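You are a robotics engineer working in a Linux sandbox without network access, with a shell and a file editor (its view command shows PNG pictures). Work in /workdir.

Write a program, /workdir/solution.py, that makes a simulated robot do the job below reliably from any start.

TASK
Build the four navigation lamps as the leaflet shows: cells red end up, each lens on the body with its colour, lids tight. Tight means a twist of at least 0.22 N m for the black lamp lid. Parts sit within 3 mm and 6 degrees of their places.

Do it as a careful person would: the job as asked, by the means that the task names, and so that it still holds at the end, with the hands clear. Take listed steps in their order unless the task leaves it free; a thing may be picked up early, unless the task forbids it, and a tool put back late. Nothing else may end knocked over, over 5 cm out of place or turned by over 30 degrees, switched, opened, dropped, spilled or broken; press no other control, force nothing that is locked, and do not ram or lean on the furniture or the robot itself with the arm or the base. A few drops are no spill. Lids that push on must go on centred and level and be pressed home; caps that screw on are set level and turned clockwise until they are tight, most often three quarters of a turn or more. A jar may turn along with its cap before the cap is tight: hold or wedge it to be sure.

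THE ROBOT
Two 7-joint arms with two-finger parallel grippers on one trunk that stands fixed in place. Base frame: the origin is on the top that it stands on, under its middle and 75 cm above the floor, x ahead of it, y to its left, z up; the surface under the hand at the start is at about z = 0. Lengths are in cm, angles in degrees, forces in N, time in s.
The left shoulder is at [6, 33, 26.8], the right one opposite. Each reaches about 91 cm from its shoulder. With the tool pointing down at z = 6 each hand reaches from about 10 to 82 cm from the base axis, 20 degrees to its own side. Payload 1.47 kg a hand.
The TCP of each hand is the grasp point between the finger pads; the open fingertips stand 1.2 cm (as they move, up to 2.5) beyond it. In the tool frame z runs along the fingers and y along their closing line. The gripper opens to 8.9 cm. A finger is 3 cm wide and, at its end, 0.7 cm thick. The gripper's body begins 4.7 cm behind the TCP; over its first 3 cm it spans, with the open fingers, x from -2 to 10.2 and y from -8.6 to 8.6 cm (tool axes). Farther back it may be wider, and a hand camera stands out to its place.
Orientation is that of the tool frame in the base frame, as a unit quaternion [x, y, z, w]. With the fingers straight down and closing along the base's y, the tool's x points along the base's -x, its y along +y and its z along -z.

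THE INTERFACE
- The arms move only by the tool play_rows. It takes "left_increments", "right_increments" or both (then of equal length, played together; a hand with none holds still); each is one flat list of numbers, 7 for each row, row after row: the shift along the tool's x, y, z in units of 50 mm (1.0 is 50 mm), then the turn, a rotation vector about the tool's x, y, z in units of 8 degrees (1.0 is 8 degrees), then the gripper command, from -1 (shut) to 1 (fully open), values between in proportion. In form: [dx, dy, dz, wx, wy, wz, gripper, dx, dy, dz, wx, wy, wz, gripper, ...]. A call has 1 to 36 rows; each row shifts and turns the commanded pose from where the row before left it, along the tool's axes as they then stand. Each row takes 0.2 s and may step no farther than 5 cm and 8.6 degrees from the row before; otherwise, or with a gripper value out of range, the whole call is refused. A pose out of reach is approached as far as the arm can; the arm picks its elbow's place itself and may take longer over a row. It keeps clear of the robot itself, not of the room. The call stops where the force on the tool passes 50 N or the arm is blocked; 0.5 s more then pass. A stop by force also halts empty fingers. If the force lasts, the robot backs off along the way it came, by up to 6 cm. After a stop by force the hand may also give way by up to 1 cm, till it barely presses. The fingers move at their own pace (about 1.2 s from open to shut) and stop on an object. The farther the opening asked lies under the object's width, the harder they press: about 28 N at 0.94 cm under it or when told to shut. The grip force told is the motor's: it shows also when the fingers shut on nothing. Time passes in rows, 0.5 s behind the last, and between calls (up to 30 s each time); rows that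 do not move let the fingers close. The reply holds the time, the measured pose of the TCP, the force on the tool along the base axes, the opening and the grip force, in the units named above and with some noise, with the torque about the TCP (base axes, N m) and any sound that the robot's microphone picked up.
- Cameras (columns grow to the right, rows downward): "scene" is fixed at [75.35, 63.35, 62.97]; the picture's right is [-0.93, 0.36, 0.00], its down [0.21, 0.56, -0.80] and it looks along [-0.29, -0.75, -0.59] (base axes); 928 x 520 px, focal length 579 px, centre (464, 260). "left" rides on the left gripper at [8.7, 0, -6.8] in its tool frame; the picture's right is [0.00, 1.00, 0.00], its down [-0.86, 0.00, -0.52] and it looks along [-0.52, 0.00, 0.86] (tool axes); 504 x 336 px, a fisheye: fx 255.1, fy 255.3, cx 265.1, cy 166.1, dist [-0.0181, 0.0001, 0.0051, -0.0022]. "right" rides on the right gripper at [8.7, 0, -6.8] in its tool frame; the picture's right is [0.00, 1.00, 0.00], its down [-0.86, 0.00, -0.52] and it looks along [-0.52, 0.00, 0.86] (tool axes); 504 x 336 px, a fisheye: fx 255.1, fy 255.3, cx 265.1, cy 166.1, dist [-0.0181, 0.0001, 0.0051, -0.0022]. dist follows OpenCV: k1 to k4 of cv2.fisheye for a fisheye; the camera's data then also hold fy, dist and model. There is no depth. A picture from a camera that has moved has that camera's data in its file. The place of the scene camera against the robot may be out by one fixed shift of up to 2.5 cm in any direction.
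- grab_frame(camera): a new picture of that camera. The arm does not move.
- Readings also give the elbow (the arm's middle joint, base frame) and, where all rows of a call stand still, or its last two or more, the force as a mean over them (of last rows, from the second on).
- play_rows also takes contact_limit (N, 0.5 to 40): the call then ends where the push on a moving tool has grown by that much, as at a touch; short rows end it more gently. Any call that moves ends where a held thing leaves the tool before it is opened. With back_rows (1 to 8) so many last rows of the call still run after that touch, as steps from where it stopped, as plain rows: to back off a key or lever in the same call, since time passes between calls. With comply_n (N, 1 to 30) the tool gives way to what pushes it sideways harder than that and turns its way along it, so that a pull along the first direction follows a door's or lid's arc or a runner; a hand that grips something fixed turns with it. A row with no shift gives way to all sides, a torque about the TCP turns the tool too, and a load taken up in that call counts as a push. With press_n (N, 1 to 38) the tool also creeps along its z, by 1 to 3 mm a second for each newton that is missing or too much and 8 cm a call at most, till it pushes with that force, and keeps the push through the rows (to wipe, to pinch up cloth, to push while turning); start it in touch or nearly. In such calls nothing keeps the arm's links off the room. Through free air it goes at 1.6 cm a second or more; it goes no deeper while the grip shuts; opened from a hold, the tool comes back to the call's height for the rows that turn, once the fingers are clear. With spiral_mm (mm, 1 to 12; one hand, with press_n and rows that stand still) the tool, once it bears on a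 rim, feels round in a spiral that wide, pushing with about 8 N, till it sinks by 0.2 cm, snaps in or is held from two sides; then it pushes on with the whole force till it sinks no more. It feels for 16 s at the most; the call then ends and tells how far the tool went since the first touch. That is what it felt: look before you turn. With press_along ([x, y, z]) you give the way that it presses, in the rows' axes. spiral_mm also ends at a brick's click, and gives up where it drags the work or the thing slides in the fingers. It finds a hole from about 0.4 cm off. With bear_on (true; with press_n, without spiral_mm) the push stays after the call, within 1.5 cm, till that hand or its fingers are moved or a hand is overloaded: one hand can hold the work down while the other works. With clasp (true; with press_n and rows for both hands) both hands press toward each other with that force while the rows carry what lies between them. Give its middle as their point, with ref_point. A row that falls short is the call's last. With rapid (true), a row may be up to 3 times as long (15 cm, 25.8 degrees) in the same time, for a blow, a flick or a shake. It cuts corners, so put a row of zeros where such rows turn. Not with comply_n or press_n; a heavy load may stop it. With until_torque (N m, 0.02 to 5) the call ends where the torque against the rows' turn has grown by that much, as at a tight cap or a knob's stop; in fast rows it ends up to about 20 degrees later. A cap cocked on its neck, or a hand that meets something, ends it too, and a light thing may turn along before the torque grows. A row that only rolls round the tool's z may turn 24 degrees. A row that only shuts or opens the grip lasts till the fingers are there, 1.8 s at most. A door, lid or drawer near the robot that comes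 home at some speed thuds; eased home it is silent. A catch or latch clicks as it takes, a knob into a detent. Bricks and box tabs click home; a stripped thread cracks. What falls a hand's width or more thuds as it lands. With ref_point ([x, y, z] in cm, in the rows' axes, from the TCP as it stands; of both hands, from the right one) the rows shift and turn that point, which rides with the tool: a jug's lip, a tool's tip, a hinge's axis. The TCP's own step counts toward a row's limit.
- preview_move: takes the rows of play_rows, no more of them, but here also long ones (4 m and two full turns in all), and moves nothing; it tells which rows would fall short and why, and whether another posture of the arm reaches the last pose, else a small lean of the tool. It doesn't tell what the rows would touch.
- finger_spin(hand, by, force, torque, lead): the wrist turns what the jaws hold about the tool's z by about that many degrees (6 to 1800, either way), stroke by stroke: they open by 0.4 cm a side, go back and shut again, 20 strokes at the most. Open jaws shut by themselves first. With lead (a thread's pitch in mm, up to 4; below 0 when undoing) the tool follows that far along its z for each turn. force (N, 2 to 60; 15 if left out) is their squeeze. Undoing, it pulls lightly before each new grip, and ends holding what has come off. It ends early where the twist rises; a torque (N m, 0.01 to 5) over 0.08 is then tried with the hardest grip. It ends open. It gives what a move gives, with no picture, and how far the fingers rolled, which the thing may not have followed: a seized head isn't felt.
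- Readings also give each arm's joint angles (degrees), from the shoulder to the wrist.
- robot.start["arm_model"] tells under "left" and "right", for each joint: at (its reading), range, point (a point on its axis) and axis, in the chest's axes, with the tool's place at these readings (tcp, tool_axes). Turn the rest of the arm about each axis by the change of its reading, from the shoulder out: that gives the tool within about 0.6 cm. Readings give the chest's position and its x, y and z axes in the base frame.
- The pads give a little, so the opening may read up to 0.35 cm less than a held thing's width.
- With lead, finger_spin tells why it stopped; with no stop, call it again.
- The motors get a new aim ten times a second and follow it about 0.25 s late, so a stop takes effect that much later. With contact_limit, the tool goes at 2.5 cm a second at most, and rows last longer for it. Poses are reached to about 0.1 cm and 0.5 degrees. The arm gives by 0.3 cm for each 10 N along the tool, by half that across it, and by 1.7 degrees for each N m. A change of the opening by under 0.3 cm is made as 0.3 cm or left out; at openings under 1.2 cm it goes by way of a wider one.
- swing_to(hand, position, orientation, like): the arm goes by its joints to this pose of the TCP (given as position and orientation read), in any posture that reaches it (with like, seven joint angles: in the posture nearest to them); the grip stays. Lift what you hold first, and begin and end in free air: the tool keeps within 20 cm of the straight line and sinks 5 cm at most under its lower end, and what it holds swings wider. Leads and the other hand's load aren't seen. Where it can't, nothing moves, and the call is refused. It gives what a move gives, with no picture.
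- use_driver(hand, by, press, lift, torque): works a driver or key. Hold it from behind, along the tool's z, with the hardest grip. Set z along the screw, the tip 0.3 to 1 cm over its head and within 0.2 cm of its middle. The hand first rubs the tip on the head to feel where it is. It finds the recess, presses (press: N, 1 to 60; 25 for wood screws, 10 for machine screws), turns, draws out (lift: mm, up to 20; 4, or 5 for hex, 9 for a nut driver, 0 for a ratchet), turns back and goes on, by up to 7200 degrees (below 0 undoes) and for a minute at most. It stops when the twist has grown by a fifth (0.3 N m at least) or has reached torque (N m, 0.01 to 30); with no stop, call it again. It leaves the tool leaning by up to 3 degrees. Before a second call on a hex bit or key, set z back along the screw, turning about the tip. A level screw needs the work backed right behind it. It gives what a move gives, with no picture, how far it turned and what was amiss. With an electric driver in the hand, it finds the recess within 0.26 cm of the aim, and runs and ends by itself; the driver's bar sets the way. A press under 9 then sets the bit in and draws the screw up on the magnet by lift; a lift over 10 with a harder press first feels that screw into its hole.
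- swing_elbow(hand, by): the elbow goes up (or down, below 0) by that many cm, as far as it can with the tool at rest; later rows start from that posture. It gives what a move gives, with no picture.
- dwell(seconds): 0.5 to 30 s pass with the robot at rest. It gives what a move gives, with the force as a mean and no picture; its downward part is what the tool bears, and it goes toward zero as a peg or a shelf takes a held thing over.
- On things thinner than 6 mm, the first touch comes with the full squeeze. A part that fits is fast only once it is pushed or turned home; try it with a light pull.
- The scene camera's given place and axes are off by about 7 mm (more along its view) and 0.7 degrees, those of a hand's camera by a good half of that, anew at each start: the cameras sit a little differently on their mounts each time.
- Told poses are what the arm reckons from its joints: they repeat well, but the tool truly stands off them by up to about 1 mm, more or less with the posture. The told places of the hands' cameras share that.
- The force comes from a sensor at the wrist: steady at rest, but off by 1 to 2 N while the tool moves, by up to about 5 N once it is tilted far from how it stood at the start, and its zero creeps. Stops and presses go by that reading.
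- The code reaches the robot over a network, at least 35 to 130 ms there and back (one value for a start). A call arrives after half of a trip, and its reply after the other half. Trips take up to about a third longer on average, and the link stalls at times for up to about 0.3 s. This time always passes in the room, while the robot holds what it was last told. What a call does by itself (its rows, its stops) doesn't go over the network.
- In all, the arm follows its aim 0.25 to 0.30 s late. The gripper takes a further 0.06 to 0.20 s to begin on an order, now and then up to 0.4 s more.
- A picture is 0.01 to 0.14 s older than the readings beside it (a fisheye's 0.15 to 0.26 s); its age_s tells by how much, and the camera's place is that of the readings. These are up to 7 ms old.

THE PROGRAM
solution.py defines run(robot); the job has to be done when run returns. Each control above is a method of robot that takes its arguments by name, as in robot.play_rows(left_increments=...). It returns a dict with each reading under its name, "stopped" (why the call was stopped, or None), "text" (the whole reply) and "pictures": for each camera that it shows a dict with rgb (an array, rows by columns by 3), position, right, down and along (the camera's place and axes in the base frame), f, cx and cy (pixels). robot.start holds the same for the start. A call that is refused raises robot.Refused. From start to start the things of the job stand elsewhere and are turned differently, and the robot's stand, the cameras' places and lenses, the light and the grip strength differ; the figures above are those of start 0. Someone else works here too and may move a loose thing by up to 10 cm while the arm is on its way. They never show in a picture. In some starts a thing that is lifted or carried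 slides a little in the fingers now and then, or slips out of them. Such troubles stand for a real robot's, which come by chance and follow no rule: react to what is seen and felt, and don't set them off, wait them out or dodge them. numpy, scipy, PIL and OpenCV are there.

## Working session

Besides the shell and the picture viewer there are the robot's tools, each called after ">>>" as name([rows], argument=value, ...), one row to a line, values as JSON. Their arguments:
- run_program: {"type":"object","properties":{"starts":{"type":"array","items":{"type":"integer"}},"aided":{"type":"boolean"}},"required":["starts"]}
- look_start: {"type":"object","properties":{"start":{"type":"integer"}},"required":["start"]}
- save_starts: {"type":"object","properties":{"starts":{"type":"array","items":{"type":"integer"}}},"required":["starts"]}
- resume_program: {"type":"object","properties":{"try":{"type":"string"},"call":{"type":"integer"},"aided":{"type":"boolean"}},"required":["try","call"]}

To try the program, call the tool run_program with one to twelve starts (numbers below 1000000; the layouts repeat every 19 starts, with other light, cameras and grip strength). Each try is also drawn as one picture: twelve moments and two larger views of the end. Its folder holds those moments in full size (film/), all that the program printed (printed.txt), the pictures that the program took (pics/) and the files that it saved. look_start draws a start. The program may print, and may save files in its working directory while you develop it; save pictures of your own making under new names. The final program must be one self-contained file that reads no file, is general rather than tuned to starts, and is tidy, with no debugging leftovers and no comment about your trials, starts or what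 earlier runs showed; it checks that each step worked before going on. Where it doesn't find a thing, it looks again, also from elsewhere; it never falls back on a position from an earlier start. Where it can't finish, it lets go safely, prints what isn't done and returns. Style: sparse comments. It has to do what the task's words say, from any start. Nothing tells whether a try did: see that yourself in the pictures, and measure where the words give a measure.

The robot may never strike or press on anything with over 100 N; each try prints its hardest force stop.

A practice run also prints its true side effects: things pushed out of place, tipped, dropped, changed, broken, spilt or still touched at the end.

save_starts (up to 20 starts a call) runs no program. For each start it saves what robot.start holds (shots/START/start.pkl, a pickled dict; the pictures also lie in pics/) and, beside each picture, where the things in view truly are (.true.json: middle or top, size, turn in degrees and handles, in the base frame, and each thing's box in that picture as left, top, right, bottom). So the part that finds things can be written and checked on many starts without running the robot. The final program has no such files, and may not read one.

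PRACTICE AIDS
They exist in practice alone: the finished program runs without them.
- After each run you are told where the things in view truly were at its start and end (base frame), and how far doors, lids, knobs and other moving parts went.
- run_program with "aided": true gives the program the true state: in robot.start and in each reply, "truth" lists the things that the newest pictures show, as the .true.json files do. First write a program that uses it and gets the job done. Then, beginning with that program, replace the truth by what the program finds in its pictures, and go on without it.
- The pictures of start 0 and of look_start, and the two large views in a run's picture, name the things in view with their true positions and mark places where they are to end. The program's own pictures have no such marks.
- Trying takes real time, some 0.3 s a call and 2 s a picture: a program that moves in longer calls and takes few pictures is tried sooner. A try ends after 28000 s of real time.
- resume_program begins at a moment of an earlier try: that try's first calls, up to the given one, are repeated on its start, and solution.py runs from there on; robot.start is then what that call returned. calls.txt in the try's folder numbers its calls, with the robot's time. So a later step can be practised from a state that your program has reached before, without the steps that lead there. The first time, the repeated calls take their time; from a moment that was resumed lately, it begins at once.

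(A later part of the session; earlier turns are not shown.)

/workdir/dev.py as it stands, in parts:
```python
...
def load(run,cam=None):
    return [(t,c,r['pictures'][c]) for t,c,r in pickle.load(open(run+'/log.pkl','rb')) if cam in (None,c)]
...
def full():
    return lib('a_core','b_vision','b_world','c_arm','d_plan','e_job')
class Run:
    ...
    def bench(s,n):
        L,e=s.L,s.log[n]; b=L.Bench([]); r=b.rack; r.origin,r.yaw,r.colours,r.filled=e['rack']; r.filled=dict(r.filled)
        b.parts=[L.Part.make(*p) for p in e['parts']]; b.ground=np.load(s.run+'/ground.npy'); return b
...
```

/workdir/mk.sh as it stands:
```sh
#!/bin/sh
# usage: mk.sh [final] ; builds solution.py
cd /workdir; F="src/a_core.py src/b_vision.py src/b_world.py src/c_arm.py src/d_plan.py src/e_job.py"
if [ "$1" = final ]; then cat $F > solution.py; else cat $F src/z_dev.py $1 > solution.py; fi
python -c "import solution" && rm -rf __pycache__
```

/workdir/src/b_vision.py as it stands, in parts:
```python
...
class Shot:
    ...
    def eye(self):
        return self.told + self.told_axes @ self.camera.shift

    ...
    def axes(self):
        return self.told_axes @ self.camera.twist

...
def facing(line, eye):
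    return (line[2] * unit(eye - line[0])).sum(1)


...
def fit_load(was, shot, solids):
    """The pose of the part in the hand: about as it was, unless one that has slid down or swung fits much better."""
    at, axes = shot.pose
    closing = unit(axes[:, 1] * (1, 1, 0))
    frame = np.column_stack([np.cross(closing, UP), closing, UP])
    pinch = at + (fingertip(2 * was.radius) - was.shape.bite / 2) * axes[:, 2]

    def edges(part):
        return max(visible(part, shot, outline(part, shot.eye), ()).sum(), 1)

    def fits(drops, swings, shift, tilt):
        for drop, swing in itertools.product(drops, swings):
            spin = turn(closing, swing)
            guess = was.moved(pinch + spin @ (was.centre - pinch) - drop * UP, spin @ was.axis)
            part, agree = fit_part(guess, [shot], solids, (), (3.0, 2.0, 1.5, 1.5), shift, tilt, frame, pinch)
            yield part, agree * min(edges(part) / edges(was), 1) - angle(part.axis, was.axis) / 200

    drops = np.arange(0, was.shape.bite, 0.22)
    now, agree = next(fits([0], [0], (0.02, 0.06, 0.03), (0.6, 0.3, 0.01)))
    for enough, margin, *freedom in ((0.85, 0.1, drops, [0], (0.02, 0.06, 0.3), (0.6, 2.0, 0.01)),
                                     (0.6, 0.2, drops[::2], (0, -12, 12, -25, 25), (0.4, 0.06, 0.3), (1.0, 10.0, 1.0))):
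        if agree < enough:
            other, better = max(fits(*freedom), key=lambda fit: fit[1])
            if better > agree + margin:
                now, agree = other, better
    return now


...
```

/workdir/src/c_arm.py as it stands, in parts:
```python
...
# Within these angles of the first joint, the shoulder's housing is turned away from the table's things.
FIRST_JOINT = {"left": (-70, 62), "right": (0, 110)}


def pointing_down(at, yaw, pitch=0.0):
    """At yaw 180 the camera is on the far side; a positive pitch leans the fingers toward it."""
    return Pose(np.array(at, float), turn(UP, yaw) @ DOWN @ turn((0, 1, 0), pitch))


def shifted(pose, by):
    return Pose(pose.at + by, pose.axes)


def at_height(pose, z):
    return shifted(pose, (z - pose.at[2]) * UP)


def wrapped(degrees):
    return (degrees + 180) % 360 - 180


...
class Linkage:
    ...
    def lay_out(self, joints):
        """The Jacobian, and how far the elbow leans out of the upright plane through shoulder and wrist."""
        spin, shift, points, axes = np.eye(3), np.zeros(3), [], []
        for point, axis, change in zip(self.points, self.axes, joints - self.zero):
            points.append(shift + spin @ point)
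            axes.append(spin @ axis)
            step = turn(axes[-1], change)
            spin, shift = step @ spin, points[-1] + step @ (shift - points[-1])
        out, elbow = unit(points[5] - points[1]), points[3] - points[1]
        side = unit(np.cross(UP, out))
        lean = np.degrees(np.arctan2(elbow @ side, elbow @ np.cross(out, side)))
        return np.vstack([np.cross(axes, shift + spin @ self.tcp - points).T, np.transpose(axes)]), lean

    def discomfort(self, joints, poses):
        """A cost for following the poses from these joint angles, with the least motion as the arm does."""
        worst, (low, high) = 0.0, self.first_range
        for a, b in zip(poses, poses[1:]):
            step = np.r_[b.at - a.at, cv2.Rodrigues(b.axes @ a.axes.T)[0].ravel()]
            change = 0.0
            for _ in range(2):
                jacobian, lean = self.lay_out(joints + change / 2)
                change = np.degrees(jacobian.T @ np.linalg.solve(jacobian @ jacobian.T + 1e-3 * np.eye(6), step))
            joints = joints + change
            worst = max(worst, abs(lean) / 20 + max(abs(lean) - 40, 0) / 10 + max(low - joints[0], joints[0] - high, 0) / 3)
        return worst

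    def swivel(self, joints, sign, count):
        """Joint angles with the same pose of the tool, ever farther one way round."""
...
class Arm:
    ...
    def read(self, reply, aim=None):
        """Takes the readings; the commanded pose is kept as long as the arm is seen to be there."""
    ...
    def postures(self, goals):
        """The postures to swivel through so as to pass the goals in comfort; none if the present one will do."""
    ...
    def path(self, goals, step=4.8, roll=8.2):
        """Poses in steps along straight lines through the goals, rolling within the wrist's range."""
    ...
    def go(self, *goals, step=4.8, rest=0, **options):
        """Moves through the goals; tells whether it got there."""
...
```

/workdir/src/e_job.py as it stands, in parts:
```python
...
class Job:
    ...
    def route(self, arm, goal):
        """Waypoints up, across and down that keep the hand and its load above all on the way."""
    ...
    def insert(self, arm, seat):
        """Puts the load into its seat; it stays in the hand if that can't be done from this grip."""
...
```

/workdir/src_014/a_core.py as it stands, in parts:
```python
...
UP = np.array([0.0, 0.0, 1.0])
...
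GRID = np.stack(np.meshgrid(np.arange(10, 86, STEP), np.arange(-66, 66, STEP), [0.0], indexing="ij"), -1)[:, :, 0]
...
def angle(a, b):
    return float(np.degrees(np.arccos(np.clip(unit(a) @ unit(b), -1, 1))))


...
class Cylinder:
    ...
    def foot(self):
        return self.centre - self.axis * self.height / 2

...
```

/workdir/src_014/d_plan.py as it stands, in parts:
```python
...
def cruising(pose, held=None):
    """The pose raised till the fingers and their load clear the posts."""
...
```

View /tmp/t.png

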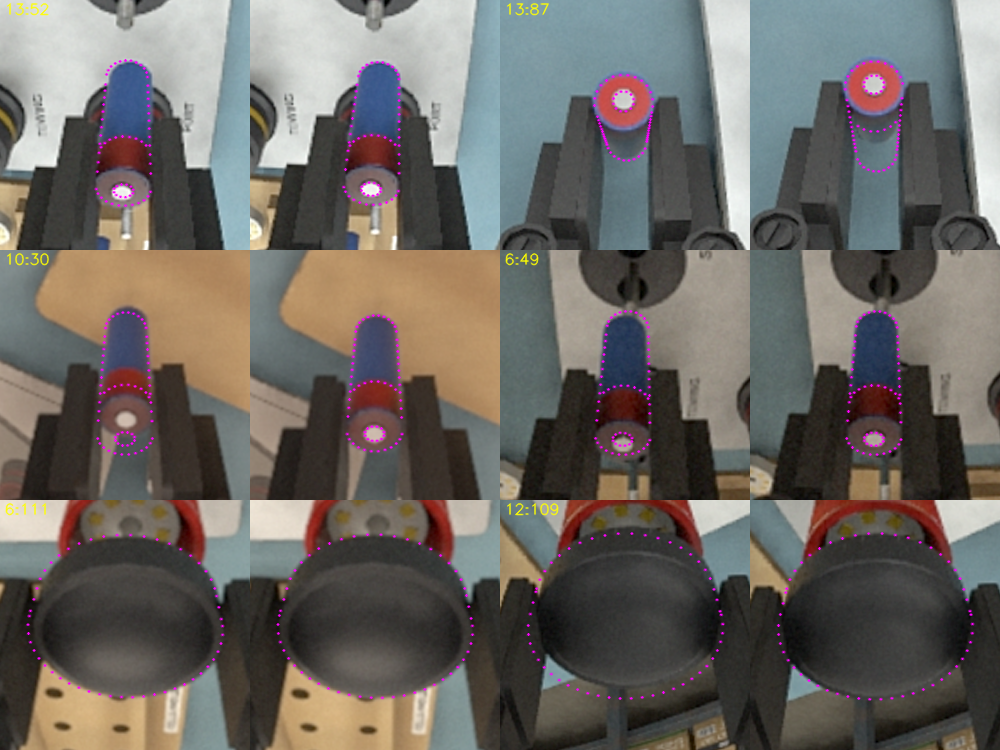

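```bash
cd /workdir && python - <<'E'
import re
def sub(f,a,b,n=1):
    s=open(f).read(); assert s.count(a)>=1,(f,a); open(f,'w').write(s.replace(a,b) if n==0 else s.replace(a,b,n))
sub('src/b_vision.py',"""            yield part, agree * min(edges(part) / edges(was), 1) - angle(part.axis, was.axis) / 200
""","""            unlikely = angle(part.axis, was.axis) / 200 + 2 * max(part.foot[2] - was.foot[2] - 0.1, 0) * (not swing)
            yield part, agree * min(edges(part) / edges(was), 1) - unlikely
""")
sub('src/b_vision.py',"(0.6, 0.2, drops[::2]","(0.36, 0.2, drops[::2]")
sub('src/c_arm.py','''        """The Jacobian, and how far the elbow leans out of the upright plane through shoulder and wrist."""''',
'''        """The Jacobian, the elbow's place, and how far it leans out of the upright plane through shoulder and wrist."""''')
sub('src/c_arm.py',"""        return np.vstack([np.cross(axes, shift + spin @ self.tcp - points).T, np.transpose(axes)]), lean
""","""        return np.vstack([np.cross(axes, shift + spin @ self.tcp - points).T, np.transpose(axes)]), points[3], lean
""")
sub('src/c_arm.py',"jacobian, lean = self.lay_out(joints + change / 2)","jacobian, elbow, lean = self.lay_out(joints + change / 2)")
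sub('src/c_arm.py',"""            worst = max(worst, abs(lean) / 20 + max(abs(lean) - 40, 0) / 10 + max(low - joints[0], joints[0] - high, 0) / 3)
""","""            excess = np.array([abs(lean) - 40, low - joints[0], joints[0] - high, abs(elbow[1]) - ELBOW_ROOM])
            worst = max(worst, abs(lean) / 20 + np.maximum(excess, 0) @ (0.1, 0.33, 0.33, 0.5))
""")
sub('src/c_arm.py','''FIRST_JOINT = {"left": (-70, 62), "right": (0, 110)}
''','''FIRST_JOINT = {"left": (-70, 62), "right": (0, 95)}
ELBOW_ROOM = 42.0
''')
E
./mk.sh && python hold_t.py 017; cat > /tmp/q.py <<'E'
import sys; sys.path.insert(0,'/workdir')
from dev import *
import re
L=full(); D,M=pickle.load(open('runs/016_start1/ik.pkl','rb'))
np.set_printoptions(precision=0,suppress=True,linewidth=150)
class R: pass
r=R(); 
def arm_at(side,q,at,yaw,pitch=0):
    p=L.pointing_down(at,yaw,pitch)
    r.start={'arm_model':M,'chest position':np.array([0,0,26.8]),side+'_position':p.at,side+'_orientation':Rot.from_matrix(p.axes).as_quat(),side+'_gripper_width':3,side+'_contact_force':[0,0,0],side+'_joint angles':q,'stopped':None}
    return L.Arm(r,side)
a=arm_at('right',[109,-20,-108,120,-23,54,-55],(54,-36.18,15.1),-111)
g=L.pointing_down((55.74,-36.15,7.1),180,35)
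goals=[L.cruising(g),g]
P=a.path(goals,8,20)
print(a.linkage.discomfort(a.joints,P),a.postures(goals))
for sign in (-1,1):
    for q in list(a.linkage.swivel(a.joints,sign,20))[1::2]: print(q,'%.1f'%a.linkage.discomfort(q,P),a.linkage.lay_out(q)[1:])
E
python /tmp/q.py; sed -n 378,412p runs/017_start10/notes.txt | cut -c1-170
```

```text
10 30 cell moved [-0.1   0.04 -0.7 ] 2 true [-0.07  0.05 -0.68] 2
12 109 lid moved [-0.    0.08 -0.4 ] 1 true None None
16 61 cell moved [-0.08  0.06 -0.7 ] 2 true [-0.17  0.13 -0.69] 3
6 49 cell moved [-0.02 -0.04  0.18] 1 true [ 0.04 -0.11  0.04] 2
7 51 cell moved [-0.03  0.07  0.19] 1 true [-0.06 -0.01  0.14] 0
8 136 lid moved [ 0.01 -0.04 -0.35] 2 true None None
cell 100 mean [ 0.02 -0.01 -0.02  0.01  0.02  0.03] sd [0.07 0.06 0.07 0.07 0.07 0.07]
ring 39 mean [ 0.03 -0.01  0.05  0.02 -0.01  0.04] sd [0.06 0.05 0.05 0.06 0.08 0.05]
lens 32 mean [ 0.03 -0.01  0.04  0.03 -0.02  0.03] sd [0.06 0.05 0.07 0.06 0.08 0.07]
3.4476863376530558 []
[ 121.  -12. -122.  121.  -13.   52.  -62.] 32.7 (array([ 14., -38.,  28.]), np.float64(-11.131386329855673))
[ 136.   -9. -139.  121.   -7.   51.  -67.] 24.9 (array([ 15., -36.,  28.]), np.float64(-6.280987799119514))
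[ 153.   -7. -156.  121.   -3.   51.  -69.] 22.2 (array([ 15., -35.,  28.]), np.float64(-3.2676487151545435))
[ 169.   -7. -173.  121.   -0.   51.  -72.] 25.2 (array([ 15., -34.,  28.]), np.float64(-0.9497775298873048))
[ 186.   -7. -190.  121.    2.   51.  -73.] 30.5 (array([ 15., -33.,  28.]), np.float64(1.1982171831334911))
[ 202.   -8. -207.  121.    5.   51.  -76.] 36.1 (array([ 15., -32.,  28.]), np.float64(3.5701095247765444))
[ 219.   -9. -224.  121.    9.   51.  -78.] 42.2 (array([ 15., -31.,  28.]), np.float64(6.734782384610161))
[ 234.  -13. -240.  120.   15.   52.  -83.] 49.9 (array([ 15., -28.,  28.]), np.float64(11.970334784407902))
[ 245.  -21. -254.  120.   26.   55.  -91.] 59.8 (array([ 16., -24.,  27.]), np.float64(21.575716753613467))
[ 250.  -34. -263.  118.   40.   61. -100.] 60.0 (array([ 17., -19.,  24.]), np.float64(35.29154896768082))
[103. -32. -98. 119. -37.  60. -46.] 35.0 (array([ 15., -47.,  25.]), np.float64(-33.27154915018992))
[102. -46. -91. 117. -50.  69. -37.] 8.8 (array([ 15., -53.,  20.]), np.float64(-48.70880682824898))
[103. -60. -85. 116. -62.  80. -30.] 14.0 (array([ 17., -56.,  15.]), np.float64(-65.32754254590999))
[105. -75. -78. 115. -72.  93. -26.] 18.9 (array([ 18., -59.,   9.]), np.float64(-82.51490824307525))
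[110. -90. -70. 114. -82. 106. -23.] 23.3 (array([ 21., -59.,   2.]), np.float64(-99.78232344532644))
[ 116. -103.  -61.  114.  -92.  120.  -23.] 27.1 (array([ 23., -57.,  -4.]), np.float64(-116.63029419905841))
[ 124. -114.  -51.  114. -102.  133.  -24.] 30.7 (array([ 25., -54.,  -9.]), np.float64(-132.39672906765972))
[ 134. -123.  -39.  115. -114.  143.  -28.] 34.2 (array([ 27., -50., -13.]), np.float64(-146.29831563797433))
[ 145. -130.  -28.  117. -127.  152.  -35.] 37.6 (array([ 28., -46., -15.]), np.float64(-157.76608128506055))
[ 155. -133.  -17.  119. -141.  158.  -44.] 43.0 (array([ 29., -42., -16.]), np.float64(-166.70646532416453))
  #201 r t324 P[68.62, -16.05, 7.13] y178 l50 err [-0.   -0.05 -0.02] w 3.20 F [-0.2  0.  -0.2] J [51, 44, -32, 120, 15, -22, 20]  
  #202 shot62
  >refine (cell[68.54, -16.0, 0.7]/[0.998, -0.045, -0.035] (shot61 shot62))
   fit cell[68.55, -16.0, 0.51]/[0.999, -0.039, 0.013] 0.69
  <refine cell[68.55, -16.0, 0.51]/[0.999, -0.039, 0.013]
  #203 r t326 P[68.47, -16.09, 5.02] y178 l53 err [-0.04 -0.09  0.02] w 3.20 F [ 0.1 -0.2 -0.4] J [50, 48, -31, 120, 16, -28, 22]  
  #204 r t328 P[68.56, -16.07, 2.79] y178 l53 err [ 0.05 -0.07  0.04] w 3.20 F [ 0.1  0.  -0.2] J [49, 52, -29, 118, 16, -30, 23]  
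  #205 shot63
  >refine (cell[68.55, -16.0, 0.51]/[0.999, -0.039, 0.013] (shot61 shot62 shot63))
   fit cell[68.58, -15.98, 0.54]/[0.999, -0.042, 0.025] 0.70
  <refine cell[68.58, -15.98, 0.54]/[0.999, -0.042, 0.025]
  #206 r t329 P[68.56, -16.07, 2.79] y178 l53 err [ 0.05 -0.07  0.04] w 1.40 F [ 0.2 -0.1 -0.2] J [49, 52, -29, 118, 16, -30, 23]  
  #207 r t330 P[68.51, -16.09, 5.33] y178 l53 err [-0.   -0.09  0.08] w 1.40 F [ 0.   0.  -0.4] J [50, 48, -31, 120, 16, -28, 21]  
 <take True
 >insert (right (cell 1 -1))
  >line_up (right (cell 1 -1))
 >set_down (right (cell 1 -1))
  #209 r t334 P[54.05, -36.12, 5.5] y-180 l51 err [ 0.01 -0.12  0.07] w 1.40 F [-0.1 -0.1 -0.3] J [25, 35, -35, 153, -18, -58, 22]  
  #210 shot64
  >check_hold (right shot64)
  <check_hold False
   fits check_hold (cell[54.0, -36.12, 3.25]/[1.0, 0.0, -0.001] 0.83) best (cell[54.0, -36.12, 3.25]/[1.0, 0.0, -0.001] 0.83) n 6 held cell[-1.78, -0.01, 1.37]/[0.626, -0
  #211 r t338 P[54.07, -36.1, 2.83] y-180 l51 err [ 0.03 -0.1   0.4 ] w 1.40 F [ 0.   0.1 -0.3] J [23, 42, -32, 151, -15, -62, 23] stopped in row 13 (right hand): the for
  #212 r t339 P[54.07, -36.1, 2.83] y-180 l51 err [0. 0. 0.] w 2.69 F [ 0.1  0.1 -0.4] J [23, 42, -32, 151, -15, -62, 23]  
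  #213 r t340 P[53.96, -36.13, 6.79] y-180 l51 err [-0.11 -0.03 -0.04] w 2.69 F [-0.1  0.2 -0.3] J [25, 31, -36, 154, -18, -56, 21]  
 >take ((right cell[54.02, -36.1, 0.58]/[1.0, 0.0, -0.001] P[55.74, -36.1, 3.0] y-180 l35 3.16))
  #215 r t344 P[53.99, -36.18, 15.1] y-111 l0 err [-0.03 -0.08  0.  ] w 3.20 F [ 0.1  0.3 -0.3] J [109, -20, -108, 120, -23, 54, -55]  
  #216 shot65
  #217 r t345 P[53.98, -36.16, 16.62] y-111 l0 err [-0.04 -0.06  0.02] w 3.20 F [0.2 0.2 0. ] J [106, -19, -106, 119, -21, 56, -56]  
SWING [ 105.5   -26.13 -103.37  120.14  -30.36   57.27  -50.83]
  #218 r t346 P[54.01, -36.08, 16.68] y-111 l0 err [-0.01  0.02  0.08] w 3.20 F [ 0.2  0.8 -0.2] J [103, -26, -100, 118, -29, 59, -50]  
SWING [101.64 -46.37 -91.92 117.92 -50.23  69.69 -37.62]
  #219 r t347 P[54.01, -36.12, 16.6] y-111 l0 err [-0.01 -0.02  0.  ] w 3.20 F [-0.2  0.4 -0.4] J [101, -44, -90, 116, -47, 70, -39]  
  #220 r t351 P[55.74, -36.15, 7.1] y180 l35 err [ 0.   -0.05  0.02] w 3.20 F [-0.3  0.6 -0.4] J [145, -58, -129, 74, -34, 101, 18]  
  #221 shot66
```

```bash
cd /workdir && cat > sub.py <<'E'
def sub(f,a,b):
    f='src/'+f+'.py'; s=open(f).read(); assert s.count(a)==1,(f,s.count(a),a); open(f,'w').write(s.replace(a,b))
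E
python - <<'E'
from sub import sub
sub('c_arm','''            ways += [(self.linkage.discomfort(track[i], poses) + i / 20, track[i::-3][::-1]) for i in range(1, 20, 2)]
''','''            ways += [(self.linkage.discomfort(track[i], poses) + i / 20, track[i::-3][::-1]) for i in range(1, 20, 2)]
            if abs(self.joints[1]) < 45:
                track = list(self.linkage.swivel(self.linkage.twin(self.joints), sign, 14))
                ways += [(self.linkage.discomfort(joints, poses) + 1.0, [joints]) for joints in track[::2]]
''')
sub('c_arm','''    def swivel(self, joints, sign, count):
''','''    @staticmethod
    def twin(joints):
        """The other setting of the shoulder that puts the elbow in the same place."""
        return np.r_[wrapped(joints[0] + 180), -joints[1], wrapped(joints[2] + 180), joints[3:]]

    def swivel(self, joints, sign, count):
''')
sub('e_job','''            arm.go(at_height(arm.aim, max(arm.aim.at[2], cruising(at_height(arm.aim, 0), arm.held).at[2] + 1.5)))
''','''            sag = 1.5 if np.abs(postures[0] - arm.joints).max() < 45 else 5.5
            arm.go(at_height(arm.aim, max(arm.aim.at[2], cruising(at_height(arm.aim, 0), arm.held).at[2] + sag)))
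''')
E
cat >> /tmp/q.py <<'E'
print('twin'); t=a.linkage.twin(a.joints.astype(float))
print(a.linkage.lay_out(a.joints)[1:],a.linkage.lay_out(t)[1:])
for sign in (-1,1):
    for q in list(a.linkage.swivel(t,sign,14))[::2]: print(q,'%.1f'%a.linkage.discomfort(q,P),a.linkage.lay_out(q)[1:])
print(M['right']['range'])
E
python /tmp/q.py | sed -n '1p;22,50p'
```

```text
3.4476863376530558 []
twin
(array([ 14., -42.,  27.]), np.float64(-20.049733219344247)) (array([ 14., -42.,  27.]), np.float64(-20.064289991186627))
[-66.  16.  65. 120. -17.  52. -59.] 23.8 (array([ 14., -40.,  28.]), np.float64(-14.960103769587791))
[-51.  10.  50. 121.  -9.  51. -65.] 17.5 (array([ 15., -37.,  28.]), np.float64(-8.35992536972029))
[-35.   8.  33. 121.  -5.  51. -68.] 11.9 (array([ 15., -36.,  28.]), np.float64(-4.632894967804922))
[-19.   7.  16. 121.  -2.  51. -71.] 6.5 (array([ 15., -34.,  28.]), np.float64(-2.047400581460033))
[ -2.   7.  -1. 121.   1.  51. -73.] 5.9 (array([ 15., -33.,  28.]), np.float64(0.14381482111494384))
[ 14.   7. -18. 121.   4.  51. -75.] 6.3 (array([ 15., -32.,  28.]), np.float64(2.3618400842038727))
[ 31.   8. -35. 121.   7.  51. -77.] 10.2 (array([ 15., -31.,  28.]), np.float64(5.0471947186131265))
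[-75.  26.  77. 119. -30.  56. -50.] 90.5 (array([ 15., -45.,  26.]), np.float64(-26.291836601850576))
[-78.  39.  85. 118. -43.  64. -41.] 44.7 (array([ 15., -50.,  23.]), np.float64(-40.81642191440513))
[-78.  53.  92. 116. -56.  74. -33.] 40.3 (array([ 16., -55.,  18.]), np.float64(-56.93565188426932))
[-76.  68.  99. 115. -67.  86. -28.] 47.0 (array([ 18., -58.,  12.]), np.float64(-73.90741408737003))
[-73.  83. 106. 114. -77. 100. -24.] 50.9 (array([ 19., -59.,   5.]), np.float64(-91.19439077021896))
[-67.  96. 114. 114. -87. 113. -23.] 52.9 (array([ 22., -58.,  -1.]), np.float64(-108.32331932477237))
[-60. 109. 124. 114. -97. 126. -23.] 52.8 (array([ 24., -56.,  -7.]), np.float64(-124.72608778360807))
[[-175.0, 175.0], [-116.0, 118.0], [-175.0, 175.0], [-3.0, 181.0], [-175.0, 175.0], [-95.0, 178.0], [-175.0, 175.0]]
```

```bash
cd /workdir && cat >> /tmp/q.py <<'E'
print('split')
def trace(K,joints,poses):
    for a,b in zip(poses,poses[1:]):
        step=np.r_[b.at-a.at,cv2.Rodrigues(b.axes@a.axes.T)[0].ravel()]; change=0.
        for _ in range(2):
            J,e,lean=K.lay_out(joints+change/2); change=np.degrees(J.T@np.linalg.solve(J@J.T+1e-3*np.eye(6),step))
        joints=joints+change; print('    ',joints,e,'%.0f'%lean)
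q=np.array([-2,7,-1,121,1,51,-73.])
trace(a.linkage,q,P)
P2=a.path([L.pointing_down(a.aim.at,180)]+goals,8,20); print(a.linkage.discomfort(q,P2)); trace(a.linkage,q,P2)
E
python /tmp/q.py | sed -n '/split/,$p'
```

```text
split
     [ -1.   3.  -2. 128.   1.  41. -60.] [ 14. -33.  29.] 0
     [ -1.   0.  -2. 134.   2.  30. -46.] [ 12. -33.  29.] 0
     [ -1.  -1.  -2. 139.   3.  20. -33.] [ 11. -33.  29.] -0
     [ -1.  -2.  -1. 144.   6.   8. -22.] [ 10. -33.  29.] -0
     [  1.  -1.  -0. 148.  17.  -3. -17.] [ 10. -33.  29.] -0
     [-21.   6.  25. 147.  28. -10. -25.] [ 12. -33.  29.] 0
     [-22.  16.  26. 147.  25. -19. -25.] [ 16. -35.  28.] -5
2.586010931032531
     [ -1.   7.  -2. 121.   1.  51. -56.] [ 15. -33.  28.] 0
     [  0.   7.  -3. 121.   0.  51. -38.] [ 15. -33.  28.] 0
     [  1.   7.  -4. 121.   0.  51. -20.] [ 15. -33.  28.] 0
     [  2.   7.  -5. 121.  -0.  51.  -3.] [ 15. -33.  28.] 1
     [  2.  -1.  -5. 136.   0.  26.  -3.] [ 12. -33.  29.] 0
     [  3.  -2.  -5. 149.   4.  -3.  -6.] [ 10. -33.  30.] -0
     [ -7.   6.   7. 149.   8. -11.  -9.] [ 12. -33.  29.] 0
     [ -8.  14.   7. 149.   8. -19.  -9.] [ 16. -34.  28.] -1
```

```bash
cd /workdir && ls runs/017_start10 runs/017_start10/film | head -40; grep -h "hardest" runs/01[45]*/notes.txt | head -3 | cut -c1-250; cat src/x9.py src/x8.py | head -60
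```

```text
runs/017_start10:
calls.txt
film
film.png
ground.npy
log.pkl
notes.txt
pics
printed.txt
solution.py

runs/017_start10/film:
00_0s.png
01_39s.png
02_81s.png
03_108s.png
04_155s.png
05_220s.png
06_308s.png
07_427s.png
08_588s.png
09_706s.png
10_827s.png
11_938s.png

def _run(robot):
    job = Job(robot)
    job.park(job.arms[1])
    for arm in list(job.arms):
        job.use(arm); s = arm.sign
        for at in ((55, 12 * s, 28), (42, 14 * s, 32), (62, 22 * s, 28)):
            arm.go(arm.facing((at[0], at[1], 32), 0))
            arm.go(pointing_down(at, 90 * s, -55), rest=3); arm.look()
        arm.go(arm.facing((50, 20 * s, 30), 0))

def _run(robot):
    job = Job(robot)
    job.park(job.arms[1])
    arm = job.arms[0]
    D = []
    def rec(tag): D.append((tag, arm.reply['time_s'], list(arm.joints), arm.pose.at, arm.pose.axes, arm.reply['right_elbow']))
    def swing(pose, like):
        try: arm.read(robot.swing_to(hand='right', position=[float(v) for v in pose.at], orientation=[float(v) for v in Rotation.from_matrix(pose.axes).as_quat()], like=[float(v) for v in like]), pose)
        except robot.Refused: pass
        note('like', np.array(like)); rec('swing')
    def slow(goal, n=3):
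        poses = arm.path([goal])
        for i in range(0, len(poses) - 1, n):
            arm.play(arm.rows(poses[i:i + n + 1]), poses[i:i + n + 1][-1]); rec('rows')
    def bias(j1):
        j = np.array(arm.joints); d = j1 - j[0]; j[0] += d; j[2] -= d
        swing(arm.aim, j)
    rec('start')
    slow(arm.facing((45, -35, 22), 0))
    bias(40)
    slow(arm.facing((45, -35, 22), 110))
    slow(arm.facing((45, -35, 22), -110))
    bias(30)
    slow(arm.facing((58, 5, 22), 0))
    slow(arm.facing((40, -43, 22), 0))
    bias(30)
    slow(arm.facing((66, -45, 22), 0))
    bias(20)
    slow(arm.facing((50, -6, 22), -110))
    slow(arm.facing((36, -40, 22), 0))
    for k in range(4): arm.play([arm.row()] * 10, arm.aim); rec('still')
    for at, b, like in (((58, 5, 22), 100, (35, 25, 0, 95, 0, 60, 100)), ((45, -40, 22), -100, (15, -15, -25, 125, 0, 70, -100)), ((60, -40, 22), 0, (10, 10, -20, 105, 0, 60, 0))):
        swing(arm.facing(at, b), like)
    pickle.dump((D, robot.start['arm_model']), open('ik.pkl', 'wb'))
```

View /workdir/start0/pics/000_scene.png

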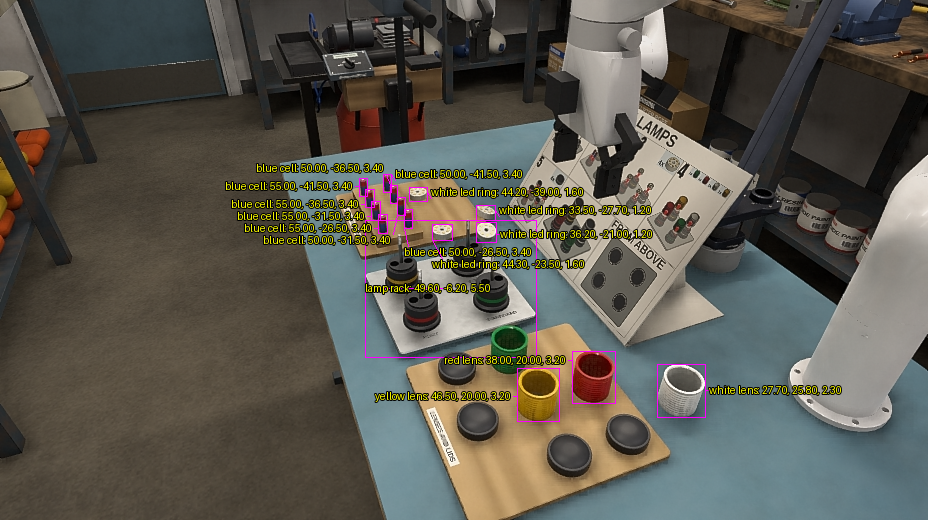

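```bash
cd /workdir && python - <<'E'
from sub import sub
sub('e_job','SURVEY = ((38, 42, 26, 180, 0)','SURVEY = ((38, 40, 26, 180, 0)')
sub('e_job','arm.facing((40, 43 * arm.sign, 26))','arm.facing((40, 40 * arm.sign, 26))')
sub('e_job','''        point = np.array([np.clip(point[0], 34, 66), np.clip(point[1], -48, 48), 22.0])
''','''        span = GRID[self.bench.table][:, 1]
        point = np.array([np.clip(point[0], 34, 66), np.clip(point[1], span.min() + 14, span.max() - 14), 22.0])
''')
sub('e_job','''        arm.go(*self.route(arm, goal), rest=rest)
''','''        arm.go(*self.route(arm, goal), rest=rest)
        if arm.stopped and not arm.dropped:
            arm.go(shifted(arm.aim, 4.0 * UP))
            arm.read(self.robot.swing_elbow(hand=arm.side, by=20))
            arm.go(*self.route(arm, at_height(goal, max(goal.at[2], arm.aim.at[2]))), goal, rest=rest)
''')
sub('e_job','''and not (arm.stopped and "left the" in arm.stopped):''','''and not arm.dropped:''')
sub('c_arm','''    def azimuth(self, pose):
''','''    @property
    def dropped(self):
        return "left the" in (self.stopped or "")

    def azimuth(self, pose):
''')
E
./mk.sh; grep -h "left the" runs/*/notes.txt | head -3 | cut -c1-300
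```

```text
  #279 r t413 P[36.41, -20.29, 6.43] y-90 l20 err [ 0.   -0.02 -9.04] w 0.84 F [-0.1  0.3  0.3] el56 stopped in row 1 (right hand): the held thing left the tool; the commanded pose is now the measured one 
```

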